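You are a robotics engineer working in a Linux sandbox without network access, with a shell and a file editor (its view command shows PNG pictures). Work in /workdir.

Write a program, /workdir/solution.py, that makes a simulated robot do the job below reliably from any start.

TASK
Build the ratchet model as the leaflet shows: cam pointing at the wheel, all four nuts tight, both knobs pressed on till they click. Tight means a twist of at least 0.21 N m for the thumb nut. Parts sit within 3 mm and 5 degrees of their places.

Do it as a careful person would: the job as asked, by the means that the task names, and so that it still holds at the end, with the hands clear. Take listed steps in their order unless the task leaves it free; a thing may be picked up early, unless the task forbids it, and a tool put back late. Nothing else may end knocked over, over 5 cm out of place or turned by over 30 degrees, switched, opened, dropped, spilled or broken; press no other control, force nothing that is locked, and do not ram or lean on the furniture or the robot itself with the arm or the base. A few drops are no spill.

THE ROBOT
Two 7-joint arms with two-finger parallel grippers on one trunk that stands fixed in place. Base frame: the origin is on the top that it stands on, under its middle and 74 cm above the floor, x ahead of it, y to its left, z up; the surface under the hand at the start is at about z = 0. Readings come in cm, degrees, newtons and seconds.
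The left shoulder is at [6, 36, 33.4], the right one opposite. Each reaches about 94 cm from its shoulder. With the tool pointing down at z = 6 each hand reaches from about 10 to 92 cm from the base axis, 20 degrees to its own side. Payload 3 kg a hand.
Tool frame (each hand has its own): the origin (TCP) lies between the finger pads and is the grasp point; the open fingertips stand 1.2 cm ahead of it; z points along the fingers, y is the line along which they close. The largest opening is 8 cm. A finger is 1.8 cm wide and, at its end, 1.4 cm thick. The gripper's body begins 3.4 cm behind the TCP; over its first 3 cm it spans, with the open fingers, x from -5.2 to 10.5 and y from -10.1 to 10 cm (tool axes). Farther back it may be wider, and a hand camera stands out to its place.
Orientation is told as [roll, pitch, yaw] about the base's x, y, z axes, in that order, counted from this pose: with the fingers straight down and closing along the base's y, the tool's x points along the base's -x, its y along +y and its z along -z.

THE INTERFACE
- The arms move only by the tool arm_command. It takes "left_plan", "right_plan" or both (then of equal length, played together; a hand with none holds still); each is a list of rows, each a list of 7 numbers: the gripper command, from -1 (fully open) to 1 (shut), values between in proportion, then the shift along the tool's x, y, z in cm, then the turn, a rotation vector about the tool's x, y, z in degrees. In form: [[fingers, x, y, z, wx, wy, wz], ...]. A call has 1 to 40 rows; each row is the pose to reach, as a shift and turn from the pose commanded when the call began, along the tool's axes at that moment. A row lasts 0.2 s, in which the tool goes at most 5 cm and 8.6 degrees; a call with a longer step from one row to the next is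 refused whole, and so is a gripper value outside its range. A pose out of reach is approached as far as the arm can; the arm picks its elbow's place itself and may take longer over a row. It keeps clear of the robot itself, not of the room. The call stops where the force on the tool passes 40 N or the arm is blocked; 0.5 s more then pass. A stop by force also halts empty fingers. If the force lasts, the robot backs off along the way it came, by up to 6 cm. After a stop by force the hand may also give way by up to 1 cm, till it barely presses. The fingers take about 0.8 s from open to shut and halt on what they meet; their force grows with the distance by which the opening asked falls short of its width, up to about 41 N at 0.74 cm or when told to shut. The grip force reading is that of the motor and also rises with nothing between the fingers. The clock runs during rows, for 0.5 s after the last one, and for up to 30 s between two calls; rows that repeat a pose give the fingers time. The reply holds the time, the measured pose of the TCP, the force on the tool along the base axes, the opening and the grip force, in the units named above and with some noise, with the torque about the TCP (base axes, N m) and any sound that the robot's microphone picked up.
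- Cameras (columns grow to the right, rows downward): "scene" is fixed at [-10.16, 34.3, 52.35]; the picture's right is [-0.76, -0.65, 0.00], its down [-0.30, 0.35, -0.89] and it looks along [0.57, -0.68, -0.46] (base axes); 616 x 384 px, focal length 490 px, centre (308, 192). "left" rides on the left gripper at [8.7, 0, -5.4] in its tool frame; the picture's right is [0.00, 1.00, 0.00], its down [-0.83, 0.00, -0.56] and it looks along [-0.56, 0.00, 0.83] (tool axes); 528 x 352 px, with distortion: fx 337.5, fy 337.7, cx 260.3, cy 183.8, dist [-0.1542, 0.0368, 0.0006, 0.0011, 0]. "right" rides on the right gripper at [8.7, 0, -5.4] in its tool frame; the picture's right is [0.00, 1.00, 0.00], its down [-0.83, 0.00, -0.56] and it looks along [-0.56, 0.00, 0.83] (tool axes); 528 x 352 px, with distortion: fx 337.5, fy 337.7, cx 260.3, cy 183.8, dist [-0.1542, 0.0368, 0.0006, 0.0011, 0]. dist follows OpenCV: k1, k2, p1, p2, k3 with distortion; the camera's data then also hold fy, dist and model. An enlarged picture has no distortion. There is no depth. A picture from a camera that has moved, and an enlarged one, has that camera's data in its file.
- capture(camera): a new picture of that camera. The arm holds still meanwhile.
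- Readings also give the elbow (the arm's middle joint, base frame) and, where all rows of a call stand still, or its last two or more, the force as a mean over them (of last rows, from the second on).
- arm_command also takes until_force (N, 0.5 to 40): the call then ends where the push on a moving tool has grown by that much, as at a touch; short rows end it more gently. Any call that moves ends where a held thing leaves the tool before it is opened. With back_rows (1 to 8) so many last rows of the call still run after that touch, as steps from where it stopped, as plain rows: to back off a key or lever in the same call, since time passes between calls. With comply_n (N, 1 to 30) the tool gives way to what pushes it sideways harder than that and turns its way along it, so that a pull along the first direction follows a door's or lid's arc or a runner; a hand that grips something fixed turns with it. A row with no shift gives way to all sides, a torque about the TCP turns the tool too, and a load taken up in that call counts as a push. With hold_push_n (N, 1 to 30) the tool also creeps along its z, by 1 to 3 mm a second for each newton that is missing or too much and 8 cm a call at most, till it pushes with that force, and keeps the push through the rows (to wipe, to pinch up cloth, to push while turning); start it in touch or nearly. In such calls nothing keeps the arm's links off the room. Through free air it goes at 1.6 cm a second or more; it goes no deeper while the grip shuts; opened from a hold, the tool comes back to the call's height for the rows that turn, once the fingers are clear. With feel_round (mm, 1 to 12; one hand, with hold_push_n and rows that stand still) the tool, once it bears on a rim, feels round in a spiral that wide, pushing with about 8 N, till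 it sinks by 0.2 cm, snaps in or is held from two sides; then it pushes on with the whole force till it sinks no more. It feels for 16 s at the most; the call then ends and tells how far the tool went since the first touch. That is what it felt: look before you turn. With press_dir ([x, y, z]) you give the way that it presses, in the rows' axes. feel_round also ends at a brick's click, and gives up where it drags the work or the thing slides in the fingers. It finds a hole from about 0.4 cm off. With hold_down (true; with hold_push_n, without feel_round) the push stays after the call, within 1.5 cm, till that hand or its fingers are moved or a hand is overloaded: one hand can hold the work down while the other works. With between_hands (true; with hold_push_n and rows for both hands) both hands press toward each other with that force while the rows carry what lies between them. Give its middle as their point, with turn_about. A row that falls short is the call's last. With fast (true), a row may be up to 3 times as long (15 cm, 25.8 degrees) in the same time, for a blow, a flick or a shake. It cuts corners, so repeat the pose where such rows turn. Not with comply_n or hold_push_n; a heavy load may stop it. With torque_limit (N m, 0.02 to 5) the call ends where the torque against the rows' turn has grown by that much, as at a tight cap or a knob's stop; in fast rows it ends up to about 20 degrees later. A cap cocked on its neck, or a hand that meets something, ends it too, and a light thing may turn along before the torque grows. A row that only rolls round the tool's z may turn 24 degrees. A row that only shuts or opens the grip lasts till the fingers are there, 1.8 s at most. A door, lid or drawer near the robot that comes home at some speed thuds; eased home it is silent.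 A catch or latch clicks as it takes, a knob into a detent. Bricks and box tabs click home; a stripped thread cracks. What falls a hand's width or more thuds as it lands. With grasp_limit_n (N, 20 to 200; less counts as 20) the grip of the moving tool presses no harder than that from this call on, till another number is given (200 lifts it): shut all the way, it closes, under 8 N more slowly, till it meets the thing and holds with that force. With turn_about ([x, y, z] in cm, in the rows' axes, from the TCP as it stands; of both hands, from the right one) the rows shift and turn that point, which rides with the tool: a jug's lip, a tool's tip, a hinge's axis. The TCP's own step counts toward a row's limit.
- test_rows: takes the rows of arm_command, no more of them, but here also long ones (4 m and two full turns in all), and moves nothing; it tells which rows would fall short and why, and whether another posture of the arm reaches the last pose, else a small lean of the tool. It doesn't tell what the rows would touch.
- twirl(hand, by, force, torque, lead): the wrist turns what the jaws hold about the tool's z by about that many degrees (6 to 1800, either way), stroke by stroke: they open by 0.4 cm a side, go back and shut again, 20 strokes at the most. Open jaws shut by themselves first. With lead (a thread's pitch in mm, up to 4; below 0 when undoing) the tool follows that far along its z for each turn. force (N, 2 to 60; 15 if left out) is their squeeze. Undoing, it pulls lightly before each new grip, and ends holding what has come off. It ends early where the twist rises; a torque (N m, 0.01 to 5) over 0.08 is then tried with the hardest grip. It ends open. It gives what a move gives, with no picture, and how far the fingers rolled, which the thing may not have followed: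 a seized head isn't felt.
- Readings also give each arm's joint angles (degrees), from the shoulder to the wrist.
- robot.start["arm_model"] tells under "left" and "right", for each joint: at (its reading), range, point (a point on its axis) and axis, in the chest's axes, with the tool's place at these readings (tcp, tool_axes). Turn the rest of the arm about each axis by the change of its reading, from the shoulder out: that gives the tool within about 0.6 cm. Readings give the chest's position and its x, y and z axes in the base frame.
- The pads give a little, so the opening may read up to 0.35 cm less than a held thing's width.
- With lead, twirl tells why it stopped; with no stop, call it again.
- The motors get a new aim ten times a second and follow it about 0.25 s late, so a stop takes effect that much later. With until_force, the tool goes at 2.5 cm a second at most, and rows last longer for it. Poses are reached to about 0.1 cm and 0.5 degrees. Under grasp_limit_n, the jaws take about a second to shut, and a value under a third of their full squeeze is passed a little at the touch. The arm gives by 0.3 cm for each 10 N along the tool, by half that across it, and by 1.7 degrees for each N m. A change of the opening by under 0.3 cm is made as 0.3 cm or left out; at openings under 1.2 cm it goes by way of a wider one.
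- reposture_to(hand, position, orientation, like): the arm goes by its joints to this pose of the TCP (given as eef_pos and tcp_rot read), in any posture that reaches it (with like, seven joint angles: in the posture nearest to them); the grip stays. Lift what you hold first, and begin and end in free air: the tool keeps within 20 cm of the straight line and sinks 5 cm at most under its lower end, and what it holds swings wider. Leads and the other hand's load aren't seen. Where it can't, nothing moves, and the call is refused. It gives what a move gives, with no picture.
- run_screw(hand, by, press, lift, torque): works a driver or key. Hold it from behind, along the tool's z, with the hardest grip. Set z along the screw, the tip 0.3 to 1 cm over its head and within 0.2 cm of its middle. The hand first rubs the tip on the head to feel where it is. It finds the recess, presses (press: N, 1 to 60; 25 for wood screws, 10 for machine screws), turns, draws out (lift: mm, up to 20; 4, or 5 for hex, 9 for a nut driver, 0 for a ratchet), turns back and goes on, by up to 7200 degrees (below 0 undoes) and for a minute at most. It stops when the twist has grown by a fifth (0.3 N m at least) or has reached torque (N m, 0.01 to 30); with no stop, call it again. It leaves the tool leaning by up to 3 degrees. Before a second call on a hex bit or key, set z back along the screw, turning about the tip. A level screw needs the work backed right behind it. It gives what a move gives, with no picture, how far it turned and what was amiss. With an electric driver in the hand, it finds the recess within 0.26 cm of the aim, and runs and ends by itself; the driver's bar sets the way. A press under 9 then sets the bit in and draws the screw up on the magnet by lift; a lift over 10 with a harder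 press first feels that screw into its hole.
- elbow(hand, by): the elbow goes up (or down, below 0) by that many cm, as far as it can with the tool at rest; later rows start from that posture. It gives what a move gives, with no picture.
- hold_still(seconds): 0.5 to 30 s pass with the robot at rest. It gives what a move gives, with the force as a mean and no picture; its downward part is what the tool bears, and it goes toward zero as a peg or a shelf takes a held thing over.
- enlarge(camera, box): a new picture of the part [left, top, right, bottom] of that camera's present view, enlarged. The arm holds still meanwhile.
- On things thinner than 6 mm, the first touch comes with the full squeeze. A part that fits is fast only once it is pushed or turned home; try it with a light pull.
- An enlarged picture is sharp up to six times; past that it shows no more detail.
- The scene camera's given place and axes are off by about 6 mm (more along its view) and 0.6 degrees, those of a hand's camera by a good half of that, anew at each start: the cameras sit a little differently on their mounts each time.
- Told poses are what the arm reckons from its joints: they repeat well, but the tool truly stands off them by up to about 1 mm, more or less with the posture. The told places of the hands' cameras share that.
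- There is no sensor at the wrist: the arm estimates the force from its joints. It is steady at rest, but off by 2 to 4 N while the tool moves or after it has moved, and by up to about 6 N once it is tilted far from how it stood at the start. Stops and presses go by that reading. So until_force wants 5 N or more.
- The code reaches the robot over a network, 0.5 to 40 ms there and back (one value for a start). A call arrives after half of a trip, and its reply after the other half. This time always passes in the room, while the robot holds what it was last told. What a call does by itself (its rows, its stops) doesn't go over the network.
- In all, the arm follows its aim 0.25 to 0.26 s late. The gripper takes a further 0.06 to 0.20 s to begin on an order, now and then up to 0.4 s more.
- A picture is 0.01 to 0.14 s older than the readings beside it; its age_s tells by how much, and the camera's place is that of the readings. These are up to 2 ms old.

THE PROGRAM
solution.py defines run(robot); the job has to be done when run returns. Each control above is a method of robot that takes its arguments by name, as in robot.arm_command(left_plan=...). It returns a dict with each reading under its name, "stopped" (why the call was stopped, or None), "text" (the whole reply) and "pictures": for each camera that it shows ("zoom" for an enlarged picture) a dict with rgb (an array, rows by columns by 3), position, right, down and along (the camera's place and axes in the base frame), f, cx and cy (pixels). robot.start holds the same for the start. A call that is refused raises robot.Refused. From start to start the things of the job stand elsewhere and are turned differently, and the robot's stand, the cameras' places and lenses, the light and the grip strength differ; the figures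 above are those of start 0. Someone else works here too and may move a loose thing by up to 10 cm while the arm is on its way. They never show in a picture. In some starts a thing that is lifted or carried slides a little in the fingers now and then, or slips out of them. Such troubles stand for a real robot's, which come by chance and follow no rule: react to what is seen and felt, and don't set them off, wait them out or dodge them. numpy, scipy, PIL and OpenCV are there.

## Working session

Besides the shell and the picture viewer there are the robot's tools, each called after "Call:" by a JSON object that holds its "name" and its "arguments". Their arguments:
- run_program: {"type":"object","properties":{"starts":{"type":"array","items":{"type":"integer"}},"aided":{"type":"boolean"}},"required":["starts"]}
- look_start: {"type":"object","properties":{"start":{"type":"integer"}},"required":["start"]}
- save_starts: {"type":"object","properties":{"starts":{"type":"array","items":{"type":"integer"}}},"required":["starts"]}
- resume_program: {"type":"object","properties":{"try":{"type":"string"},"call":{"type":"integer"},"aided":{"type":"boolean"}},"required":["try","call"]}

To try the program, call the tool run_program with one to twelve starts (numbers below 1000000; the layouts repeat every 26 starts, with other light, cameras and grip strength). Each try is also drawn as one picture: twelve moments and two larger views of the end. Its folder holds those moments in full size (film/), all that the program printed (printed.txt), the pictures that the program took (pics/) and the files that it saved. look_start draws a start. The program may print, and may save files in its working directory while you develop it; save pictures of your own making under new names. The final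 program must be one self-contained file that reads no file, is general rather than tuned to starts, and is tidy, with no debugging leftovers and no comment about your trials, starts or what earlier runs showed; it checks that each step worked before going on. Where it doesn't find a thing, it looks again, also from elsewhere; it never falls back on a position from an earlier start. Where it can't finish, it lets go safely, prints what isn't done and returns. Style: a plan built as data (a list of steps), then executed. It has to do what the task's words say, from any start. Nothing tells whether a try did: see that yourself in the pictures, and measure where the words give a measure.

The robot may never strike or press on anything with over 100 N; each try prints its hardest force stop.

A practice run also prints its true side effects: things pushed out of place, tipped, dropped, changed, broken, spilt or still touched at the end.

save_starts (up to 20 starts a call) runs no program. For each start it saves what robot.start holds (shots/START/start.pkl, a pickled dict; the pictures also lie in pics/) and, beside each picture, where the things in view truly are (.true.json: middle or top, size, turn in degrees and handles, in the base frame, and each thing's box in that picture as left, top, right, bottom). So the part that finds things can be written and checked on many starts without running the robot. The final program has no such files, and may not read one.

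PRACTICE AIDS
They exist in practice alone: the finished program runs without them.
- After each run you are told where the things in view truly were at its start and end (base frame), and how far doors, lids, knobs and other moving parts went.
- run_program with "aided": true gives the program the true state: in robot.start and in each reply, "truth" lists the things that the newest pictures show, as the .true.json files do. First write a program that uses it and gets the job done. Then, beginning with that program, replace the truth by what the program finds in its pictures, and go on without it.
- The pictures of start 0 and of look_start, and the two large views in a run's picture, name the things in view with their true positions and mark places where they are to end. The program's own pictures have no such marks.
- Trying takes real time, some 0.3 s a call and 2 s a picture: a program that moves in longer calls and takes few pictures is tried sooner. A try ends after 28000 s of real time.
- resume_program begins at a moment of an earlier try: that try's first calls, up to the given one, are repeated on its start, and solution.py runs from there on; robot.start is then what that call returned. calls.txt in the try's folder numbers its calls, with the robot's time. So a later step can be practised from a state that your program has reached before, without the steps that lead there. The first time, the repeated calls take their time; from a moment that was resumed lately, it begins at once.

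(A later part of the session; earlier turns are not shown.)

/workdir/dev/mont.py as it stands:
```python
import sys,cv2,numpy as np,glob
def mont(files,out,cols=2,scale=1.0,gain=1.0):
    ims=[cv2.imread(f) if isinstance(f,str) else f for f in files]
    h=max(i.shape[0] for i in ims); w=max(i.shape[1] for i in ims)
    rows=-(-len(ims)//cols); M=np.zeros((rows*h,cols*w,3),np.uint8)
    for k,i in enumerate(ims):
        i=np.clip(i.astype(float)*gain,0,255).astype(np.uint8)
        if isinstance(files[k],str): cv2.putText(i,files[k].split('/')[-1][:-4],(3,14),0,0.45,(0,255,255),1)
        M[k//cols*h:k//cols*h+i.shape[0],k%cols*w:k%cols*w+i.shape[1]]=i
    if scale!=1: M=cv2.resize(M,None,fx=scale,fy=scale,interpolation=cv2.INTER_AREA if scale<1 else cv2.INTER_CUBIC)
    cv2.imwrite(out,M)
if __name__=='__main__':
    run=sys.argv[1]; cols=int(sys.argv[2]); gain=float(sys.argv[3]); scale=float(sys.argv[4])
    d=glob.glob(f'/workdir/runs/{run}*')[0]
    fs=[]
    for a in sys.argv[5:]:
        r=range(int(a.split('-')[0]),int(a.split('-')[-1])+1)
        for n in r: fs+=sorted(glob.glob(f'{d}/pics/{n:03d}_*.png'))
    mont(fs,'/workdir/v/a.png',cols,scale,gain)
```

```bash
cd /workdir; cat src/7_scene* src/8_planner*
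```

```text
# ---------------------------------------------------------------- the survey of the table

MAP = grid(CORNER, CELL, CELLS, 0)
WORK_WIDTH = 90.0    # the stretch of table, from the side wall on, that is searched


def table_masks(views):
    """From one place: where bare table shows on the map, where something warmer does, and what shows at all."""
    tones, seen = flatten(views, lambda view: view.tones, MAP)
    tones = cv2.GaussianBlur(np.float32(tones), (0, 0), 1.3)
    warm, green = np.moveaxis(tones[..., 1:] - views[0].camera.tint, -1, 0)
    even = seen & (length(np.hypot(*np.gradient(tones, axis=(0, 1))) * (1, 1.5, 1.5)) < 0.04) & (warm < 0.2)
    labels, _ = ndimage.label(cv2.morphologyEx(np.uint8(even), cv2.MORPH_OPEN, np.ones((4, 4))))
    wide_and_grey = (grown(np.uint8(labels == 0), 3.5) == 0) & (np.abs(warm) < 0.05) & (np.abs(green) < 0.04)
    return np.isin(labels, labels[wide_and_grey]), seen & (warm > 0.1), seen


def bulky(mask):
    """The parts of a mask that are wider than any loose part."""
    return cv2.morphologyEx(np.uint8(mask), cv2.MORPH_OPEN, np.ones((int(10 / CELL) + 1,) * 2))


def side_wall(bare, warm):
    """The straight line at which the table gives way to the wall on the robot's right."""
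    along, best = np.arange(0, 70, 1.0), (0, None)
    for yaw in np.arange(-8, 8.1, 0.5):
        normal, run = turn("z", yaw)[:2, 1], turn("z", yaw)[:2, 0]
        offsets = np.arange(-96, -44, CELL)
        line = offsets[:, None, None] * normal + along[:, None] * run

        def band(mask, distances):
            return np.mean([at_cells(mask, line + distance * normal) for distance in distances], 0)
        scores = (band(bare, (1.5, 2.5, 3.5)) * band(warm, (-0.25, -1, -3)) * (1 - band(warm, (0.25, 0.75)))).sum(1)
        best = max(best, (scores.max(), (normal, offsets[scores.argmax()] + 0.3)), key=lambda pair: pair[0])
    return best[1] if best[0] > 12 else None


class Scene:
    """What is known about the table, and the looking that keeps it up to date."""

    def __init__(self, room):
        self.room, self.stations, self.sightings = room, [], []

    def things(self, kind):
        return [thing for thing in self.room.things if thing.kind is kind]

    def others(self, thing):
        return [other for other in self.room.things if other is not thing]

    def look_from(self, camera, eye, target):
        camera.aim(eye, target)
        views = camera.quarters()
        if camera.tint is None:
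            tones, seen = flatten(views, lambda view: view.tones, grid((14, -46), 0.5, (70, 90), 0))
            colours = tones[seen][:, 1:]
            camera.tint = np.median(colours, 0)
            for reach in (0.1, 0.05, 0.03):
                camera.tint = np.median(colours[length(colours - camera.tint) < reach], 0)
        self.stations.append(views)
        return views

    def chart(self):
        """Draw the walls and the fixed things into the room from all survey pictures."""
        bare, warm, seen = (np.any(masks, 0) for masks in zip(*map(table_masks, self.stations)))
        wall = side_wall(bare, warm & ~bare)
        if wall is None:
            return False
        normal, offset = wall
        ahead = np.array([normal[1], -normal[0]])
        beside, before = MAP[..., :2] @ normal - offset, MAP[..., :2] @ ahead
        depth = max(np.percentile(before[bare & (beside > 1) & (beside < 20)], 99.5), 68)
        self.room.walls = [wall, (-ahead, -depth)]
        free = bare | self.footprints() | (beside < 2) | (before < 14) | (~seen & (before < 40) & (beside < 70))
        fixed = ~free & (grown(bulky(~free), 1.5) > 0)
        fixed = cv2.morphologyEx(np.uint8(fixed & (before < depth)), cv2.MORPH_OPEN, np.ones((15, 15)))
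        fronts = np.where(fixed, before, np.inf).min(0)
        edge = np.percentile(np.r_[fronts[(fronts > 45) & (fronts < 60)], 60], 25)
        leaflet = np.abs(ndimage.median_filter(fronts, int(8 / CELL)) - edge) < 1.5    # it stands at the back and leans away
        nearer = np.maximum.accumulate(fixed * (fronts <= 45), axis=0)
        inside = ndimage.distance_transform_edt(nearer) * CELL
        heights = np.maximum(nearer * (3 + 5 * inside), leaflet * (before > edge) * (1 + 2.2 * (before - edge)))
        self.room.fixtures = np.float32(np.minimum(heights, TALLEST))
        return True

    def footprints(self):
        mask = np.zeros(CELLS, np.uint8)
        for thing in self.room.things:
            for prism in thing.kind.prisms:
                mask |= outline_mask(thing, prism)[0]
        return grown(mask, 1.5) > 0

    def explained(self, view, point, without=None):
        """Whether a point lies, in a view, on a thing that is already known."""
        pixel, margin = view.project(point), 0.5 * view.focal / length(point - view.frame[:3, 3])
        return any(cv2.pointPolygonTest(cv2.convexHull(np.float32(view.project(carry(thing.frame, prism.corners())))),
                                        tuple(map(float, pixel)), True) > -margin
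                   for thing in self.others(without) for prism in thing.kind.prisms)

    def identify(self, camera, views, kind, frame, without=None):
        """Enlarge a likely place and tell which part of that colour stands there."""
        middle = carry(frame, kind.middle)
        views = [camera.close(middle, 7 if kind in (BASE, COVER) else kind.reach + 2.5)] + views * (kind in (BASE, COVER))
        matches = [recognise(rival, views, middle, 2 + length(rival.middle[:2]), self.others(without))
                   for rival in KINDS if rival.colour == kind.colour]
        best = max(filter(None, matches), key=lambda match: match.score, default=None)
        if DEBUG: DEBUG('identify', views, kind, frame, matches)
        return best if best and best.support > 0.55 and best.shown > 0.55 else None

    def candidates(self, views, blocked, kind, without=None):
        fixed = 1 - grown(1 - bulky(blocked & ~self.footprints()), 1.5)
        normal, offset = self.room.walls[0]
        for _, frame in likely_places(kind, views, views[0].aimed_at(), views[0].frame[2, 3], close=False):
            middle = carry(frame, kind.middle)
            in_area = 0 < middle[0] < 72 and 0 < middle[:2] @ normal - offset < WORK_WIDTH
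            if in_area and (kind is BASE or not at_cells(fixed, middle)) and not self.explained(views[0], middle, without):
                yield frame

    def scan(self, camera, views):
        """Add the parts that the views show and that are not known yet."""
        bare, _, seen = table_masks(views)
        for kind in (kind for kind in KINDS if not self.sure_of(kind)):
            for frame in itertools.islice(self.candidates(views, seen & ~bare, kind), kind.count + 2):
                if self.sure_of(kind):
                    break
                match = self.identify(camera, views, kind, frame)
                if match and not self.explained(views[0], carry(match.frame, match.kind.middle)):
                    thing = Thing(match.kind, match.frame, match.support)
                    self.sightings.append((thing, views[0], views[0].project(carry(thing.frame, thing.kind.middle))))
                    self.room.things.append(thing)
                    for doubtful in sorted(self.things(match.kind), key=lambda thing: -thing.support)[match.kind.count:]:
                        self.room.things.remove(doubtful)

    def sure_of(self, kind):
        return sum(thing.support > 0.7 for thing in self.things(kind)) >= kind.count

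    def calibrate(self, camera):
        """Measure how the camera sits on its hand, from pictures of the base taken while only the wrist turns."""
        arm, base, views = camera.arm, self.things(BASE)[0], []
        sweep = np.linspace(-145, 145, 6)
        for lean, height in itertools.product((0, 15, 30, 45), (17, 21)):
            tools = [upright(*base.frame[:2, 3], 0, yaw) @ pose(axes=turn("y", lean)) @ pose((0, 0, height), FINGERS_DOWN)
                     for yaw in range(0, 360, 30)]
            joints = np.vstack([arm.chain.postures(tool) for tool in tools])[::5, None].repeat(len(sweep), 1)
            joints[..., 6] = sweep
            gaps = arm.gap(joints).min(1) if len(joints) else np.zeros(0)
            if (gaps > 2).any():
                break
        else:
            raise Trouble("no room to look at the base")
        for posture in joints[np.argmin(arm.awkwardness(joints[:, 0], gaps) + 1000 * (gaps <= 2))]:
            if views:
                arm.spin(posture[6] - arm.joints[6])
            else:
                arm.travel(posture)
            arm.settle()
            views.append(camera.wide())
        match = refine(BASE, base.frame, views, self.others(base), (1, 1, 0.03, 0.15, 0.15, 5),
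                       (1.2, 0.7, 0.4, 0.2, 0.1), mount_slack=np.full(6, 0.4))
        if DEBUG: DEBUG('calibrate', views, BASE, base.frame, [match])
        if match.support < 0.7:
            camera.mount = np.zeros(6)
            raise Trouble("the base is not where it was")
        for thing, view, pixel in self.sightings:
            shift = view.on_level(pixel, thing.kind.level) - carry(thing.frame, thing.kind.middle)
            thing.frame = pose(shift) @ thing.frame
        base.frame, camera.calibrated, self.sightings = levelled(match.frame), True, []

    def missing(self):
        return [kind.name for kind in KINDS if len(self.things(kind)) < kind.count]


# ---------------------------------------------------------------- ways to take a thing and to put it down

CARRY_HEIGHT = 10.5    # of a part's underside above the table: clear of the studs and shafts
LIFTS = (CARRY_HEIGHT, 4.5)    # how far straight up from a grasp; the second where there is no room for the first
LEANS = (0, 12, -12, 24, -22, 36, -30, 45, 52, 58)


@dataclass
class Approach:
    """A pose at which the hand works, and the posture above it from which the arm goes straight down."""
    tool: np.ndarray
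    joints: np.ndarray
    hover: np.ndarray
    lift: float
    opening: float
    cost: float


@dataclass
class Way:
    """One hold that serves both to take a thing and to put it down.  A rough one turns the thing as it shuts."""
    arm: Arm
    thing: Thing
    take: Approach
    put: Approach
    rough: bool = False


def grip_for(kind, yaw, lean):
    """The tool's pose in a part's frame: leaning about the closing line, with the fingertips at their height."""
    depth = FINGERTIP * np.cos(np.radians(lean)) + 0.9 * abs(np.sin(np.radians(lean)))
    return upright(0, 0, kind.tips + depth, yaw) @ pose(axes=turn("y", lean) @ FINGERS_DOWN)


def turned_round(kind, frame):
    """The poses that are as good as this one for a part of this kind."""
    return [frame] if kind.closing else [frame @ upright(0, 0, 0, yaw) for yaw in range(0, 360, 15)]


def stances(arms, leans):
    """Pairs of an arm and a lean: upright before leaning, the first arm before the second."""
    return sorted(itertools.product(arms, leans), key=lambda pair: abs(pair[1]) + 20 * arms.index(pair[0]))


def release_opening(kind):
    return kind.width + 0.45


class Planner:
    """Finds ways for a hand to come down on one thing and on the place where it is to go."""

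    def __init__(self, room, thing):
        room.update([thing])
        self.room, self.thing, self.kind = room, thing, thing.kind
        self.others = [other for other in room.things if other is not thing]
        self.near, self.wide = grown(room.fixtures, 0.25), grown(room.fixtures, 1)

    def hand_cost(self, tool, opening, also=()):
        """0 where the hand has room, more where it is cramped, None where it does not fit."""
        points = carry(tool, hand_points(opening))
        wall = self.room.to_walls(points).min()
        if length(tool[:2, 3]) < 25:
            wall = min(wall, 0.5 + ball_gaps(points, np.zeros(len(points)), MAST[:22, :3], MAST[:22, 3]))
        if wall < 0.6 or (points[:, 2] - at_cells(self.near, points)).min() < 0.15:
            return None
        gap = min([1] + [thing.clearance(points) for thing in (*self.others, *also)
                         if apart(thing.frame, tool) < thing.kind.extent + 14])
        if gap < 0.15:
            return None
        return 10.0 * (wall < 1.6) + 10.0 * ((points[:, 2] - at_cells(self.wide, points)).min() < 0.15) + 20 * (1 - gap)

    def approaches(self, arm, tools, openings, lifts, also=(), extra_cost=lambda tool: 0):
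        """Ways to reach any of some tool poses from above, the cheap ones first."""
        fitting = []
        for tool in tools:
            fits = [(cost + 4 * rank + extra_cost(tool), opening) for rank, opening in enumerate(openings)
                    if (cost := self.hand_cost(tool, opening, also)) is not None]
            fitting += [(*min(fits), tool)] if fits else []
        fitting.sort(key=lambda fit: fit[0])
        for lift, first in itertools.product(lifts, range(0, len(fitting), 24)):
            options = []
            for cost, opening, tool in fitting[first:first + 24]:
                joints = arm.chain.postures(tool)
                gaps = arm.gap(joints, working=True, other=arm.other.rest)
                joints, costs = joints[gaps > 0.5], cost + arm.awkwardness(joints, gaps)[gaps > 0.5]
                options += [(costs[k], tool, joints[k], opening) for k in np.argsort(costs)[:15:3]]
            for cost, tool, joints, opening in sorted(options, key=lambda option: option[0]):
                path = arm.chain.follow(joints, raised(tool, lift))
                if (path is not None and arm.gap(path, working=True, other=arm.other.rest).min() > 0.3
                        and all(self.hand_cost(raised(tool, rise), opening) is not None for rise in np.linspace(1.5, lift, 4))):
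                    yield Approach(tool, joints, path[-1], lift, opening, cost + lifts[0] - lift)

    def puts(self, arm, grip, goals, **preference):
        tools = [frame @ grip for goal in goals for frame in turned_round(self.kind, goal)]
        return self.approaches(arm, tools, [release_opening(self.kind)], [CARRY_HEIGHT - goals[0][2, 3]], **preference)

    def ways(self, arms, start, goals, leans=LEANS):
        """Proper holds that take the thing from a pose to any of some goals, best first."""
        kind = self.kind
        for arm, lean in stances(arms, leans):
            found = []
            for grip in (grip_for(kind, yaw, lean) for yaw in kind.closing or (0,)):
                tools, openings = [frame @ grip for frame in turned_round(kind, start)], (kind.width + 1.6, kind.width + 0.8)
                takes = list(itertools.islice(self.approaches(arm, tools, openings, LIFTS, [Thing(kind, start)]), 3))
                put = next(self.puts(arm, grip, goals), None) if takes else None
                found += [Way(arm, self.thing, take, put) for take in takes if put]
            yield from sorted(found, key=lambda way: way.take.cost + way.put.cost)

    def rough_ways(self, arms, spot):
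        """Holds at any turn and off the middle, for a thing in a tight corner: the shutting fingers pull it in."""
        kind, yaws = self.kind, range(0, 360, 15)
        for arm, lean in stances(arms, LEANS):
            grip = raised(grip_for(kind, 0, lean), 0.7 - kind.tips if kind in (BLOCK, SPACER) else 0)
            tools = [self.thing.frame @ upright(along, 0, 0, yaw) @ pose((0, aside, 0)) @ grip
                     for along in kind.spine for yaw in yaws for aside in (0, 1.3, -1.3, 2.5, -2.5)]
            tools = [tool for tool in tools if all(self.hand_cost(tool, opening) is not None for opening in (2.0, 4.5))]
            takes = self.approaches(arm, tools, (4.5, 6.2, OPEN), LIFTS, [self.thing],
                                    lambda tool: 3 * length(tool[:2, 3] - carry(self.thing.frame, kind.middle)[:2]))
            for take in itertools.islice(takes, 3):
                puts = self.approaches(arm, [upright(*spot, yaw) @ grip for yaw in yaws], [OPEN], [CARRY_HEIGHT])
                yield from (Way(arm, self.thing, take, put, rough=True) for put in itertools.islice(puts, 1))

    def free_spots(self, arms, reserved):
        """Places on the table with room for the thing and for a hand, the most open one first."""
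        heights = np.maximum(self.room.heights([self.thing]), reserved * np.float32(BASE.height))
        clear, open_above = (ndimage.distance_transform_edt(heights <= limit) * CELL for limit in (0, 4.5))
        clear = clear - self.kind.extent
        robot = np.min([length(MAP[..., :2] - foot) for foot in [(0, 0)] + [arm.chain.foot[:2, 3] for arm in arms]], 0)
        scores = np.minimum.reduce([4 * clear, open_above, self.room.to_walls(MAP), robot - 11]).clip(None, 12)
        scores -= 0.05 * length(MAP[..., :2] - (34, -25)) + 99 * ((clear < 1) | (scores < 3) | (MAP[..., 0] < 14))
        for _ in range(4):
            spot = MAP[np.unravel_index(scores.argmax(), CELLS)]
            if scores.max() > -50:
                yield spot
            scores[length(MAP - spot) < 8] = -99

    def relays(self, arms, goal, leans, reserved=False):
        """Holds that take the thing to a free spot, from which another hold takes it to its goal if it has one."""
        for spot in self.free_spots(arms, reserved):
            stops = [upright(*spot, yaw) for yaw in range(0, 360, 30 if self.kind.closing else 360)]
            stops = [stop for stop in stops if goal is None or any(self.ways(arms, stop, [goal], leans))]
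            if stops:
                yield from self.ways(arms, self.thing.frame, stops)
                return (yield from self.rough_ways(arms, spot))
```

```bash
cd /workdir; cat src/9_job*; for f in build tail_log tail_a tail_survey tail_p study why t3 maps lo ck; do echo "#### $f"; cat dev/$f.py; done
```

```text
# ---------------------------------------------------------------- taking and placing

IN_HAND = (0.15, 0.15, 0.05, 0, 0, 2)


class Missing(Trouble):
    """A thing is not where it was thought to be."""

    def __init__(self, thing):
        super().__init__(f"the {thing.kind.name} is not where it was")
        self.thing = thing


class Builder:
    """Carries out the steps of the plan."""

    def __init__(self, robot):
        self.room = Room()
        self.scene = Scene(self.room)
        self.arms = [Arm(robot, side, self.room) for side in ("right", "left")]
        self.arms[0].other, self.arms[1].other = self.arms[::-1]
        for arm in self.arms:
            arm.camera = Camera(arm)
        self.working = self.arms[0]

    @property
    def base(self):
        return self.scene.things(BASE)[0]

    def clear_up(self):
        """Take both hands from wherever they start to their resting places, high over the table."""
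        balls = np.vstack([arm.chain.balls(arm.joints) for arm in self.arms])
        radii = np.tile(BALLS[:, 3], 2) + 2
        near_walls = [(np.array([0.0, 1.0]), -52.0), (np.array([-1.0, 0.0]), -72.0)]
        self.room.walls = [(normal, min(offset, (balls[:, :2] @ normal - radii).min())) for normal, offset in near_walls]
        for arm in self.arms[::-1]:
            if arm.tool[2, 3] < TALLEST + 6:
                arm.move(raised(arm.tool, TALLEST + 6 - arm.tool[2, 3]), until_force=15)
            arm.travel(arm.rest)
        self.room.walls = near_walls

    def survey(self):
        self.clear_up()
        scene, camera = self.scene, self.arms[0].camera
        views = scene.look_from(camera, (34, -36, 52), (36, -46, 0))
        self.room.walls[0] = side_wall(*table_masks(views)[:2])
        scene.scan(camera, views)
        wall = self.room.walls[0][1]
        for x, y, target_x, target_y in ((32, 42, 34, 40), (34, 70, 36, 70), (22, 55, 14, 55), (26, 18, 18, 14),
                                         (52, 15, 56, 11)):
            try:
                scene.scan(camera, scene.look_from(camera, (x, wall + y, 48), (target_x, wall + target_y, 0)))
            except Trouble:
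                continue
        scene.chart()
        self.room.update()
        scene.calibrate(camera)
        scene.chart()
        self.room.update()
        print("missing", scene.missing(), camera.mount.round(2))

    def use(self, arm):
        """Make an arm the working one."""
        arm.other.travel(arm.other.rest)
        self.working = arm
        if not arm.camera.calibrated:
            self.scene.look_from(arm.camera, (34, -8, 50), (34, -12, 0))
            self.scene.calibrate(arm.camera)

    def choose_grasp(self, thing, goal):
        """Ways to take a thing such that the same hold can put it at a goal, best first."""
        kind = thing.kind
        self.room.update([thing])
        planner = Planner(self.room, [thing])
        for arm, lean in sorted(itertools.product(self.arms, LEANS), key=lambda pair: abs(pair[1]) + 6 * (pair[0].side == "left")):
            found = []
            for yaw in kind.closing or (0,):
                grip = grip_for(kind, yaw, lean)
                takes = list(itertools.islice(planner.approaches(
                    arm, [(frame @ grip, 0) for frame in turned_round(kind, thing.frame)], pick_openings(kind), CARRY_HEIGHT), 4))
                put = next(planner.approaches(arm, [(frame @ grip, 0) for frame in turned_round(kind, goal)],
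                                              place_openings(kind), CARRY_HEIGHT - goal[2, 3]), None) if takes else None
                found += [(take.cost + put.cost + 40 * (yaw == 180 and len(kind.closing) == 2), take) for take in takes if put]
            for _, take in sorted(found, key=lambda pair: pair[0]):
                yield arm, take

    def measure(self, arm, thing):
        """Look closely at a loose thing from above and note where it is."""
        kind, middle = thing.kind, carry(thing.frame, thing.kind.middle)
        views = [arm.camera.close(middle, min(kind.reach + 1.2, 6))] + [arm.camera.wide() for _ in range(kind is COVER)]
        match = locate(kind, thing.frame, views, self.scene.others(thing))
        if DEBUG: DEBUG('hover', views, kind, thing.frame, [match])
        if match.support < 0.55:
            raise Missing(thing)
        thing.frame = match.frame
        return views

    def take(self, arm, thing, approach):
        kind, grip = thing.kind, inverse(thing.frame) @ approach.tool
        self.use(arm)
        self.room.update()
        arm.travel(approach.hover)
        arm.set_fingers(approach.opening)
        views = self.measure(arm, thing)
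        if not kind.closing:
            thing.frame = pose(thing.frame[:3, 3], (approach.tool @ inverse(grip))[:3, :3])
        arm.move(raised(thing.frame @ grip, CARRY_HEIGHT - 3))
        if arm.move(thing.frame @ grip, until_force=8)["stopped"]:
            raise Missing(thing)
        views.append(arm.camera.close(carry(thing.frame, kind.middle), min(kind.reach + 0.6, 6)))
        near = locate(kind, thing.frame, views[-1:], self.scene.others(thing), 0.3)
        match = refine(kind, near.frame, views, self.scene.others(thing), (0.2, 0.2, 0.1, 0, 0, 2), (0.2, 0.1))
        if DEBUG: DEBUG('grasp', views, kind, thing.frame, [match])
        if near.support < 0.45:
            raise Missing(thing)
        thing.frame = match.frame
        arm.move(thing.frame @ grip)
        arm.set_fingers(0)
        print(" ", arm.side, "width", arm.width, "cost %.0f" % approach.cost, "support %.2f %.2f" % (near.support, match.support), "z %.2f" % match.frame[2, 3])
        if abs(arm.width - kind.width + 0.1) > 0.35:
            raise Missing(thing)
        arm.load, arm.grip = thing, inverse(arm.tool) @ thing.frame
        arm.move(raised(arm.tool, CARRY_HEIGHT))
        self.room.update([thing])
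        self.check_hold(arm)

    def look_for(self, thing):
        """Forget where a loose thing was and find it anew, first near that place."""
        arm, (x, y) = self.working, thing.frame[:2, 3]
        self.room.things.remove(thing)
        self.room.update()
        for eye in ((x, y, 36), (x + 8, y + 8, 44), (34, -20, 50)):
            try:
                self.scene.scan(arm.camera, self.scene.look_from(arm.camera, eye, (x, y, 0)))
            except Trouble:
                continue
            if not self.scene.missing():
                break
        self.room.update()

    def check_hold(self, arm):
        """See how the thing sits in the fingers."""
        thing = arm.load
        views = [arm.camera.close(carry(thing.frame, thing.kind.middle), thing.kind.reach + 0.6)]
        match = locate(thing.kind, thing.frame, views, reach=0.3, slack=IN_HAND)
        if DEBUG: DEBUG('hold', views, thing.kind, thing.frame, [match])
        print("   hold", unscrew(inverse(thing.frame) @ match.frame)[[0, 1, 2, 5]].round(2), "%.2f" % match.support)
        arm.grip, thing.frame = inverse(arm.tool) @ match.frame, match.frame

    def measure_base(self, arm, views):
        base = self.base
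        match = refine(BASE, base.frame, views, self.scene.others(base), (0.5, 0.5, 0.08, 0.1, 0.1, 2))
        if DEBUG: DEBUG('base', views, BASE, base.frame, [match])
        print("   base", unscrew(inverse(base.frame) @ match.frame).round(2), "%.2f %.2f" % (match.support, match.shown))
        if match.support < 0.6:
            raise Trouble("the base is not where it was")
        base.frame = upright(*match.frame[:3, 3], yaw_of(match.frame))
        for thing in self.room.things:
            if thing.seat is not None:
                thing.frame = base.frame @ thing.seat

    def bring(self, arm, step):
        """Carry the held thing to just above what it goes onto; returns its pose on the base when home."""
        thing = arm.load
        seats = turned_round(thing.kind, step.seat)
        planner = Planner(self.room, [thing])
        tools = [(self.base.frame @ seat @ inverse(arm.grip), 0) for seat in seats]
        tools = [(tool, 3 * (tool[:2, 0] @ (self.base.frame[:2, 3] - tool[:2, 3]))) for tool, _ in tools]
        approach = next(planner.approaches(arm, tools, place_openings(thing.kind), CARRY_HEIGHT - step.seat[2, 3]), None)
        seat = inverse(self.base.frame) @ approach.tool @ arm.grip
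        arm.travel(approach.hover)
        arm.settle()
        self.check_hold(arm)
        views = [arm.camera.wide()]
        self.measure_base(arm, views)
        arm.move(raised(self.base.frame @ seat, CARRY_HEIGHT - 1.5 - seat[2, 3]) @ inverse(arm.grip))
        arm.move(raised(self.base.frame @ seat, step.entry + 0.7 - seat[2, 3]) @ inverse(arm.grip), until_force=10)
        self.check_hold(arm)
        views.append(arm.camera.wide())
        self.measure_base(arm, views)
        arm.move(raised(self.base.frame @ seat, step.entry + 0.3 - seat[2, 3]) @ inverse(arm.grip), step=0.3)
        return seat

    def let_go(self, arm, seat):
        thing = arm.load
        arm.load, thing.seat, thing.frame = None, seat, self.base.frame @ seat
        arm.set_fingers(place_openings(thing.kind)[0])
        arm.move(raised(arm.tool, CARRY_HEIGHT + 1 - seat[2, 3]))
        arm.set_fingers(OPEN)
        views = [arm.camera.close(carry(thing.frame, thing.kind.middle), min(thing.kind.reach + 1, 6))]
        self.measure_base(arm, [arm.camera.wide()])
        match = refine(thing.kind, thing.frame, views, self.scene.others(thing), (0.05, 0.05, 0.5, 0, 0, 10))
        if DEBUG: DEBUG('placed', views, thing.kind, thing.frame, [match])
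        print("   placed", unscrew(inverse(thing.frame) @ match.frame)[[0, 1, 2, 5]].round(2), "%.2f" % match.support)

    def slide_on(self, arm, step):
        seat = self.bring(arm, step)
        reply = arm.move(raised(self.base.frame @ seat, -0.3) @ inverse(arm.grip), step=0.3, until_force=7)
        print("   down", unscrew(inverse(self.base.frame @ seat) @ arm.load.frame)[:3].round(2), arm.force, bool(reply["stopped"]))
        self.let_go(arm, seat)

    def screw_on(self, arm, step):
        raise Trouble("not yet")

    def press_on(self, arm, step):
        raise Trouble("not yet")

    def build_in(self, step):
        for _ in range(3):
            try:
                thing = next(thing for thing in self.scene.things(step.kind) if thing.seat is None)
                arm, approach = next(self.choose_grasp(thing, self.base.frame @ step.seat))
                self.take(arm, thing, approach)
                return step.method(self, arm, step)
            except Missing as missing:
                print("  missing", missing.thing.kind.name)
                arm.load = None
                arm.set_fingers(approach.opening)
                arm.move(pose((*arm.tool[:2, 3], 13), arm.tool[:3, :3]))
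                self.look_for(missing.thing)
        raise Trouble("gave up")


# ---------------------------------------------------------------- the plan

@dataclass
class Step:
    kind: Kind
    seat: np.ndarray    # the part's pose on the base when it is home
    entry: float        # height of the top of what it goes onto
    method: object


STUD_TOP, COVER_TOP = FACE + 5.7, FACE + 4.1
PLAN = [
    Step(BUSH, upright(*MAIN_POST, FACE), FACE + 2.8, Builder.slide_on),
    Step(WHEEL, upright(*MAIN_POST, FACE + 1.0), FACE + 2.8, Builder.slide_on),
    Step(GREEN_PAWL, upright(*PAWL_PINS[0], FACE), FACE + 2.2, Builder.slide_on),
    Step(RED_PAWL, upright(*PAWL_PINS[1], FACE), FACE + 2.2, Builder.slide_on),
    Step(CAM, upright(*CAM_PIN, FACE), FACE + 2.2, Builder.slide_on),
    Step(BLOCK, upright(1.8, 5.2, FACE), FACE + 1.6, Builder.slide_on),
    Step(BLOCK, upright(1.8, -5.2, FACE, 180), FACE + 1.6, Builder.slide_on),
    *(Step(SPACER, upright(*stud, FACE), STUD_TOP, Builder.slide_on) for stud in STUDS),
    Step(COVER, upright(0, 0, FACE + 3.8), FACE + 6.0, Builder.slide_on),
    *(Step(NUT, upright(*stud, COVER_TOP), STUD_TOP, Builder.screw_on) for stud in STUDS),
    Step(YELLOW_KNOB, upright(*CAM_PIN, COVER_TOP + 0.2), FACE + 5.8, Builder.press_on),
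    Step(PURPLE_KNOB, upright(*MAIN_POST, COVER_TOP + 0.2), FACE + 6.0, Builder.press_on),
]
#### build
import sys,glob
# usage: build.py [extra tail file]; without: the final program
src=''.join(open(f).read() for f in sorted(glob.glob('/workdir/src/[0-9]*.py')))
open('/workdir/dev/lib.py','w').write(src+'DEBUG=None\n')
for t in sys.argv[1:]: src+='\n\n'+open(t).read()
open('/workdir/solution.py','w').write(src)
#### tail_log
import os,pickle,time,traceback,glob,copy
np.set_printoptions(suppress=True,precision=2,linewidth=150)
def pack(v):
    return dict(png=cv2.imencode('.jpg',v.rgb,[1,96])[1],tool=v.tool,opening=v.opening,joints=v.joints,other=v.other_joints,focal=v.focal,middle=v.middle,side=v.camera.arm.side,mount=v.camera.mount.copy(),tint=v.camera.tint)
LOG=[]; B=None; CK=[]; CLOCK=[0]
def DEBUG(tag,views,kind,frame,matches):
    LOG.append(dict(tag=tag,clock=CLOCK[0],views=[pack(v) for v in (views[:1] if tag=='identify' else views)],kind=kind.name,frame=frame,things=[(t.kind.name,t.frame) for t in B.room.things],matches=[(m.kind.name,m.frame,m.support,m.shown,m.score) for m in matches if m]))
_read=Arm.read
def _r(self,reply):
    CLOCK[0]=reply['clock']; return _read(self,reply)
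Arm.read=_r
def state(B):
    return dict(things=[(t.kind.name,t.frame,t.support,t.seat) for t in B.room.things],walls=list(B.room.walls),fixtures=B.room.fixtures,cams=[(a.camera.mount,a.camera.tint,a.camera.calibrated) for a in B.arms],
      data=[{k:v for k,v in a.camera.data.items() if k!='rgb'} for a in B.arms],joints=B.arms[0].joints.copy(),fingers=[a.fingers for a in B.arms],clock=CLOCK[0])
def checkpoint(i):
    B.arms[0].settle(); CK.append(dict(step=i,**state(B))); print('== step',i,PLAN[i].kind.name if i<len(PLAN) else '','clock',CLOCK[0])
def restore(robot):
    for f in sorted(glob.glob('/workdir/runs/*/ckpt.pkl'))[::-1]:
        for c in pickle.load(open(f,'rb')):
            j=np.array(robot.start['right_joint angles'])*Chain('right').signs+Chain('right').zeros
            if abs(c['clock']-robot.start['clock'])<2+.02*c['clock'] and length(Chain('right').tool(c['joints'])[:3,3]-robot.start['right_eef_pos'])<3 and f.split('start')[-1].split('/')[0]==os.getcwd().split('start')[-1]:
                print('restored',f[14:17],c['clock'],robot.start['clock'],np.abs(c['joints']-j).max())
                robot.start['pictures']={s:dict(d,rgb=np.zeros((352,528,3),'u1')) for s,d in zip(('right','left'),c['data'])}
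                B=Builder(robot); KN={k.name:k for k in KINDS}
                B.room.things=[Thing(KN[n],f,s,seat) for n,f,s,seat in c['things']]; B.room.walls=c['walls']; B.room.fixtures=c['fixtures']
                for a,cam,fi in zip(B.arms,c['cams'],c['fingers']): a.camera.mount,a.camera.tint,a.camera.calibrated=cam; a.fingers=fi
                B.room.update(); return B,c['step']
    raise SystemExit('no checkpoint %s %s %s'%(robot.start['clock'],robot.start['right_eef_pos'],j))
def dump():
    if B.scene.stations: pickle.dump([[pack(v) for v in g] for g in B.scene.stations],open('survey.pkl','wb'))
    pickle.dump(dict(log=LOG,**state(B)),open('log.pkl','wb')); pickle.dump(CK,open('ckpt.pkl','wb'))
REF=[]
_call=Arm.call
def _c(self,control,**a):
    q0=self.joints.copy()
    try: r=_call(self,control,**a); ok=True; return r
    except Trouble: ok=False; raise
    finally:
        if control=='reposture_to':
            REF.append((self.side,q0,np.array(a['like'])*self.chain.signs+self.chain.zeros,self.joints.copy(),self.other.joints.copy(),ok)); pickle.dump(REF,open('ref.pkl','wb'))
Arm.call=_c
#### tail_a
LAST=12; SKIP=(5,6)
def run(robot):
    global B
    t=time.time(); first=0
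    if robot.start['clock']>0: B,first=restore(robot)
    else: B=Builder(robot)
    try:
        if robot.start['clock']==0: B.survey(); print('%.0fs'%(time.time()-t))
        for i in range(first,LAST):
            if i in SKIP: continue
            checkpoint(i); B.build_in(PLAN[i])
        checkpoint(LAST)
    except Exception: print(traceback.format_exc()[-500:])
    print('%.0fs'%(time.time()-t)); dump()
#### tail_survey
def run(robot):
    global B
    B=Builder(robot); t=time.time()
    try: B.survey()
    except Exception: print(traceback.format_exc()[-300:])
    print('%.0fs'%(time.time()-t),B.arms[0].set_fingers(0)['right_finger_force']); dump()
#### tail_p
def run(robot):
    global B
    B=Builder(robot); B.clear_up(); R,L=B.arms
    c=pickle.load(open('/workdir/v/map22.pkl','rb')); B.room.things=[Thing({k.name:k for k in KINDS}[n],f,su) for n,f,su,_ in c['things']]; B.room.walls=c['walls']; B.room.fixtures=c['fixtures']; B.room.update()
    base=B.base; R.set_fingers(3); pl=Planner(B.room,base)
    tools=[base.frame@upright(-3.8,0,FACE+1.6,y)@pose(axes=FINGERS_DOWN) for y in (0,180)]
    a=next(pl.approaches(R,tools,[3],8,[base])); B.room.update(); R.travel(a.hover); R.settle(); R.move(raised(a.tool,6)); print(R.move(a.tool,until_force=8)['stopped'])
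    def b(): return [(t['centre'],t['yaw'],t['tilt']) for t in robot.capture(camera='right')['truth'] if 'base' in t['name']]
    def say(r): print(R.tool[:3,3].round(2),R.force,R.width,(r['stopped'] or '')[:70],b())
    for lift,opening in ((.3,0),(0,0),(0,1.5),(.3,0)):
        R.set_fingers(opening); print('lift',lift,opening,R.force)
        if lift: R.move(raised(R.tool,lift))
        for k in range(2): say(R.move(pose((-1.3,0,0))@R.tool,step=.15))
        R.set_fingers(3); R.move(pose((*R.tool[:2,3],a.tool[2,3]),a.tool[:3,:3]))
    R.move(raised(R.tool,10))
#### study
from off import *
import lib,os
if 'G' in os.environ: lib.BODY_GUARD=float(os.environ['G'])
EXTRA={0:[('cover',42.5,-17,-90)],10:[('cover',42.5,13,-90)],6:[('red pawl',18.8,-69.0,82)],11:[('cam',14.9,14.8,-45)],12:[('cam',28.8,5.2,-55)],14:[('spring block',14.3,-47.6,143)],20:[('spring block',24.95,-80.9,-43)]}
def setup(s):
    c=pickle.load(open(f'/workdir/v/map{s}.pkl','rb'))
    r=Obj(); r.start=pickle.load(open(f'/workdir/shots/{s%26}/start.pkl','rb')); r.Refused=RuntimeError
    B=Builder(r); B.room.things=[Thing(KN[n],f,su) for n,f,su,_ in c['things']]; B.room.walls=c['walls']; B.room.fixtures=c['fixtures']
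    for n,x,y,a in EXTRA.get(s,[]):
        if n in B.scene.missing(): B.room.things.append(Thing(KN[n],upright(x,y,0,a)))
    for a in B.arms: a.joints=a.rest.copy()
    B.room.update(); return B
def tag(w): 
    l=180-tilt_of(w.take.tool); l*=-np.sign(w.take.tool[2,0]) if 0 else np.sign(w.take.tool[2,0]+1e-9)
    return '%s%.0f%s'%(w.arm.side[0],l,'~'*w.rough+'_'*(w.take.lift<5))
def study(s):
    B=setup(s); out=[]; t0=time.time()
    for i,step in enumerate(PLAN):
        t=[t for t in B.scene.things(step.kind) if t.seat is None][0]; goal=B.base.frame@step.seat
        pl=Planner(B.room,t); leans=(0,) if step.kind is NUT else LEANS
        w=next(pl.ways(B.arms,t.frame,[goal],leans),None); n=step.kind.name[:3]
        if w is None:
            w=next(pl.relays(B.arms,goal,leans),None)
            if w: out.append('%s>%s'%(n,tag(w)))
            else:
                put=any(any(pl.puts(a,grip_for(t.kind,y,l),[goal])) for a in B.arms for l in leans for y in t.kind.closing or (0,))
                out.append('!%d%s%s'%(i,n,' take%s'%t.frame[:2,3].round(0) if put else ' put'))
        elif 180-tilt_of(w.take.tool)>13 or w.arm.side=='left' or w.take.lift<5: out.append('%s:%s'%(n,tag(w)))
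        t.seat=step.seat; t.frame=goal
    return '%d (%.0fs) '%(s,time.time()-t0)+' '.join(sorted(out,key=lambda o:o[0]=='!'))
if __name__=='__main__':
    from multiprocessing import Pool
    for l in Pool(2).imap(study,[int(a) for a in sys.argv[1:]] or range(26)): print(l,flush=True)
#### why
from study import *
import collections
def terms(arm,q):
    # the single terms of Arm.gap
    import lib; keep=np.min; got=[]
    def spy(a,*k,**kw):
        if isinstance(a,list) and len(a)==7: got.append(np.array(a))
        return keep(a,*k,**kw)
    np.min=spy
    try: arm.gap(q,working=True,other=arm.other.rest)
    finally: np.min=keep
    return got[-1]
N='table wall mast other outer body fore'.split()
def why(s,name,xy,leans=(-30,-24,-12,0,24,36,48,52,57),rough=None):
    B=setup(s); t=min((t for t in B.room.things if t.kind.name.startswith(name)),key=lambda t:length(t.frame[:2,3]-xy)); k=t.kind
    for st in PLAN:
        if st.kind is k: break
        u=[u for u in B.scene.things(st.kind) if u.seat is None][0]; u.seat=st.seat; u.frame=B.base.frame@st.seat
    pl=Planner(B.room,t); rough=len(k.closing)==2; out=[]
    for lean in leans:
        best=(-99,'hand')
        for yaw in range(0,360,15):
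            tool=t.frame@grip_for(k,yaw,lean,rough)
            if all(pl.hand_cost(tool,o,[t]) is None for o in ([4.6,6.2,8] if rough else [k.width+.8])): continue
            for arm in B.arms:
                q=arm.chain.postures(tool)
                if not len(q): best=max(best,(-50,'ik')); continue
                T=terms(arm,q); g=T.min(0); i=g.argmax()
                if g[i]>.6:
                  for i in np.flatnonzero(g>.6)[::3]:
                    p=arm.chain.follow(q[i],raised(tool,10.5))
                    if p is None: best=max(best,(.61,'follow'))
                    else: T=terms(arm,p); best=max(best,(T.min()+10,'lift-'+N[T.min(1).argmin()]+arm.side[0]))
                else: best=max(best,(g[i],N[T[:,i].argmin()]))
        out.append('%d:%s'%(lean,best[1])+('%.1f'%best[0] if -50<best[0]<.6 else '(%.1f)'%(best[0]-10) if best[0]>1 else ''))
    print(s,name,t.frame[:2,3].round(0),' '.join(out))
if __name__=='__main__':
  for a in [(0,'bush',(20,-37)),(0,'spa',(64,-72)),(2,'spa',(66,-63)),(3,'spr',(12,-47)),(5,'bush',(9,0)),(10,'spr',(15,-44)),(11,'bush',(0,0)),(11,'gre',(0,0)),(11,'thu',(50,-56)),(14,'spr',(14,-48)),(15,'red',(0,0)),(15,'spa',(22,-48)),(18,'bush',(0,0)),(22,'bush',(0,0)),(22,'yel',(0,0)),(24,'red',(0,0))]: why(*a)
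#### t3
from why import *
B=setup(18); B.room.things=[B.base]; nut=Thing(NUT,upright(50,0)); B.room.things.append(nut); B.base.frame=upright(45,10); pl=Planner(B.room,nut); arm=B.arms[0]
for r in (16,18,20,24):
  for z in (1,6.6,10.5):
    tool=upright(6,-36,0,0)@upright(r,0,z,180)@grip_for(NUT,0,0); q=arm.chain.postures(tool); T=terms(arm,q); i=T.min(0).argmax()
    p=arm.chain.follow(q[i],raised(tool,4))
    C=arm.chain.balls(q[i]); o=np.flatnonzero((BALL_LINK>5)&(BALL_LINK<8)|((BALL_LINK==5)&(BALLS[:,2]>-10))); n=np.flatnonzero(BALL_LINK<3); D=length(C[o][:,None]-C[n])-BALLS[o,3:]-BALLS[n,3]; a,b=np.unravel_index(D.argmin(),D.shape)
    print(r,z,T[:,i].round(1),q[i].round(0),None if p is None else terms(arm,p).min(1).round(1),BALL_LINK[o[a]],BALL_LINK[n[b]])
print(B.room.walls)
#### maps
from off import *
def charted(s):
    D=loadlog(sorted(glob.glob(f'/workdir/runs/*_start{s}/survey.pkl'))[-1][:-11]); room,cams,G=survey(s)
    cams['right'].mount,cams['right'].tint,_=D['cams'][0]; sc=Scene(room); sc.stations=G
    room.things=[Thing(KN[n],f,su) for n,f,su,_ in D['things']]; sc.chart(); D['fixtures']=room.fixtures; D['walls']=room.walls
    return D
if __name__=='__main__':
    ss=[int(a) for a in sys.argv[1:]] or range(26); ims=[]
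    for s in ss:
        D=charted(s); pickle.dump({k:v for k,v in D.items() if k!='log'},open(f'/workdir/v/map{s}.pkl','wb'))
        im=mapimg(s,D); j=int(600-(D['walls'][0][1]+100)*4); im=np.pad(im,((0,0),(100,20),(0,0)))[:330,j-320:j+112]; im=cv2.resize(im,None,fx=.66,fy=.66,interpolation=cv2.INTER_AREA)
        cv2.putText(im,'%d %.0f'%(s,-D['walls'][1][1]),(5,210),0,.5,(0,255,255),1); ims.append(im)
    n=6; rows=[np.hstack(ims[i:i+n]+[ims[0]*0]*(n-len(ims[i:i+n]))) for i in range(0,len(ims),n)]
    cv2.imwrite('/workdir/v/a.png',np.vstack(rows))
#### lo
# lo.py RUN tag[,tag] [kind] [first] [count] : montage of logged views
from off import *
D=loadlog(rundir(sys.argv[1])); tags=sys.argv[2].split(','); kind=sys.argv[3] if len(sys.argv)>3 else ''
L=[l for l in D['log'] if (l['tag'] in tags or tags==['all']) and (kind in l['kind'] or kind=='-')]
a=int(sys.argv[4]) if len(sys.argv)>4 else 0; n=int(sys.argv[5]) if len(sys.argv)>5 else 6
ims=[cv2.resize(logover(l),(528,352)) for l in L[a:][:n]]; print(len(L),[l['views'][0]['side'] for l in L[a:][:n]])
c=min(3,len(ims)) if len(ims)!=4 else 2
while len(ims)%c: ims.append(ims[0]*0)
cv2.imwrite('/workdir/v/a.png',np.vstack([np.hstack(ims[i:i+c]) for i in range(0,len(ims),c)]))
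#### ck
import sys,re,glob
d=sorted(glob.glob('/workdir/runs/%s*'%sys.argv[1]))[-1]
calls=[l.split() for l in open(d+'/calls.txt')]
for m in re.finditer(r'== step (\d+) (.*) clock ([\d.]+)',open(d+'/printed.txt').read()):
    c=min((c for c in calls if c[3].startswith('hold_still')),key=lambda c:abs(float(c[1])-float(m[3])))
    print(m[1],m[2],'call',c[0],end='; ')
```

```bash
cd /workdir; cat dev/off.py; ls runs | tail -8; ls runs/047*; python3 dev/build.py; cd dev; time python3 t3.py
```

```text
import sys,time,pickle,glob,json,re; sys.path.insert(0,'/workdir/dev')
from lib import *
from mont import mont
np.set_printoptions(precision=2,suppress=True,linewidth=170)
class Obj: pass
def world(s):
    r=Obj(); r.start=pickle.load(open(f'/workdir/shots/{s%26}/start.pkl','rb')); r.Refused=RuntimeError
    room=Room(); R=Arm(r,'right',room); L=Arm(r,'left',room); R.other,L.other=L,R
    return room,{'right':Camera(R),'left':Camera(L)}
def unpack(d,cams):
    v=View.__new__(View); v.camera=cams[d['side']]; v.tool=d['tool']; v.opening=d['opening']; v.joints=d['joints']; v.other_joints=d['other']
    v.rgb=cv2.imdecode(d['png'],1); v.size=np.array(v.rgb.shape[1::-1]); v.focal=d['focal']; v.middle=d['middle']
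    return v
def survey(s):
    f=sorted(glob.glob(f'/workdir/runs/*_start{s}/survey.pkl'))[-1]
    room,cams=world(s)
    return room,cams,[[unpack(d,cams) for d in g] for g in pickle.load(open(f,'rb'))]
def bgr(v,gain=1): return np.clip(v.rgb[:,:,::-1]*float(gain),0,255).astype('u1').copy()
def truth(s):
    seen={}
    for f in glob.glob(f'/workdir/shots/{s%26}/pics/*.true.json'):
        d=json.load(open(f))
        for t in (d if isinstance(d,list) else d.get('things',d)): seen[(t['name'],tuple(t['centre']))]=t
    return list(seen.values())
def overlay(v,kind,frame,others=(),gain=1.3,k=1,reach=0.1):
    im=bgr(v,gain)
    if k!=1: im=cv2.resize(im,None,fx=k,fy=k,interpolation=cv2.INTER_CUBIC)
    e=find_edges(v,kind,frame,others,reach)
    if len(e.points)==0: return im
    ok=e.strong&(np.abs(e.misses(frame))<np.hypot(.05,1.2*e.scales))
    for (u,w),o in zip((v.project(carry(frame,e.points))+.5)*k-.5,ok): cv2.circle(im,(int(round(u)),int(round(w))),1,(0,255,0) if o else (0,0,255),-1)
    return im
KN={k.name:k for k in KINDS}
def lastrun(s): return sorted(glob.glob(f'/workdir/runs/*_start{s}'))[-1]
def mapimg(s,D):
    room,cams,G=survey(s); top=0;n=0
    for g in G:
        a,seen=flatten(g,lambda v:v.smooth,MAP); top=top+a*seen[...,None]; n=n+seen
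    im=np.clip(top/np.maximum(n,1)[...,None]*1.3,0,255)[...,::-1].astype('u1').copy()
    f=D['fixtures']>0; im[f]=im[f]*0.6+np.array([0,0,90])
    for nrm,o in D['walls']: im[np.abs(MAP[...,:2]@nrm-o)<.2]=(0,255,255)
    for name,fr,*_ in D["things"]:
        for p in KN[name].prisms:
            cv2.polylines(im,[np.int32(cell_of(carry(fr,p.corners([0])))[:,::-1]*16)],True,(255,255,0),1,shift=4)
    return im[::-1,::-1].copy()
def loadlog(s):
    D=pickle.load(open((s if isinstance(s,str) else lastrun(s))+'/log.pkl','rb')); return D
def logviews(l,s=0):
    room,cams=world(s); vs=[unpack(d,cams) for d in l['views']]
    vs[0].camera.mount=l['views'][0]['mount'].copy(); vs[0].camera.tint=l['views'][0]['tint']; return vs
def logover(l,i=-1,gain=1.3):
    vs=logviews(l); m=max(l['matches'],key=lambda m:m[4]) if l['matches'] else (l['kind'],l['frame'],0,0)
    oth=[Thing(KN[n],f) for n,f in l['things'] if not (n==m[0] and apart(f,m[1])<1.5)]
    im=overlay(vs[i],KN[m[0]],m[1],oth,gain); cv2.putText(im,'%s %s %.2f'%(l['tag'],m[0],m[2]),(3,14),0,.5,(0,255,255),1); return im
def builder(run,step=None):
    d=sorted(glob.glob('/workdir/runs/%s*'%run))[-1]; s=int(d.split('start')[-1])
    c=loadlog(d) if step is None else [c for c in pickle.load(open(d+'/ckpt.pkl','rb')) if c['step']==step][0]
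    r=Obj(); r.start=pickle.load(open(f'/workdir/shots/{s%26}/start.pkl','rb')); r.Refused=RuntimeError
    B=Builder(r); B.room.things=[Thing(KN[n],f,s,seat) for n,f,s,seat in c['things']]; B.room.walls=c['walls']; B.room.fixtures=c['fixtures']
    for a in B.arms: a.joints=a.rest.copy()
    B.room.update(); return B
def rundir(run): return sorted(glob.glob('/workdir/runs/%s*'%run))[-1]
041_start24
041_start25
042_start4
043_start7
044_start7
045_start7
046_start7
047_start22
calls.txt
film
film.png
pics
printed.txt
ref.pkl
solution.py
16 1 [11.5 21.5 28.4 49.1  1.9  1.8  7.1] [ -42.   14.   17. -171. -136.  174.  -24.] None 6 2
16 6.6 [17.1 28.8 29.7 43.5 -2.3  2.1  7.4] [ -69.    3.   76. -168.  164.  192.   69.] None 6 2
16 10.5 [21.1 25.7 26.1 40.   0.4  1.6  7.4] [ 138.   11. -146. -169. -163.  201.   21.] [21.1 25.4 21.  37.   0.4  1.1  7.4] 6 2
18 1 [11.5 23.2 29.4 48.3  4.7  3.7  7.1] [ -28.   15.    7. -167. -135.  177.  -21.] None 6 2
18 6.6 [17.1 25.7 27.2 42.3  1.8  4.1  7.4] [  45.    5.  -52. -164. -163.  193.   21.] None 6 2
18 10.5 [18.6 26.5 30.7 45.8  0.9  4.1  7.4] [-126.    9.  133. -165.  162.  202.   69.] [18.6 23.1 30.7 45.8  0.9  4.1  7.4] 6 2
20 1 [11.6 24.7 30.  47.2  6.5  5.5  7.2] [ -11.   16.   -5. -162. -141.  182.   -9.] None 7 1
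20 6.6 [15.1 25.8 29.7 44.2  4.9  6.1  7.4] [ -34.    7.   41. -161.  162.  195.   69.] None 6 2
20 10.5 [19.7 25.7 27.4 39.9  1.4  5.   7.4] [ 108.    8. -115. -162. -162.  203.   21.] None 6 2
24 1 [ 8.8 21.5 29.7 42.9 10.3  9.3  7.8] [  -2.   20.   15. -155.  138.  188.   99.] [ 8.8 21.2 29.7 42.9  9.6  9.3  7.5] 6 1
24 6.6 [15.2 24.9 26.9 41.1  8.4 10.1  7.7] [  37.   12.  -46. -155. -151.  198.    9.] None 6 2
24 10.5 [13.4 22.  31.1 45.8  5.7 10.1  7.3] [ -67.    7.   72. -154.  163.  204.   66.] None 6 2
[(array([0., 1.]), np.float64(-77.45)), (array([-1.,  0.]), -68)]
real	0m0.876s
user	0m0.761s
sys	0m0.185s
```

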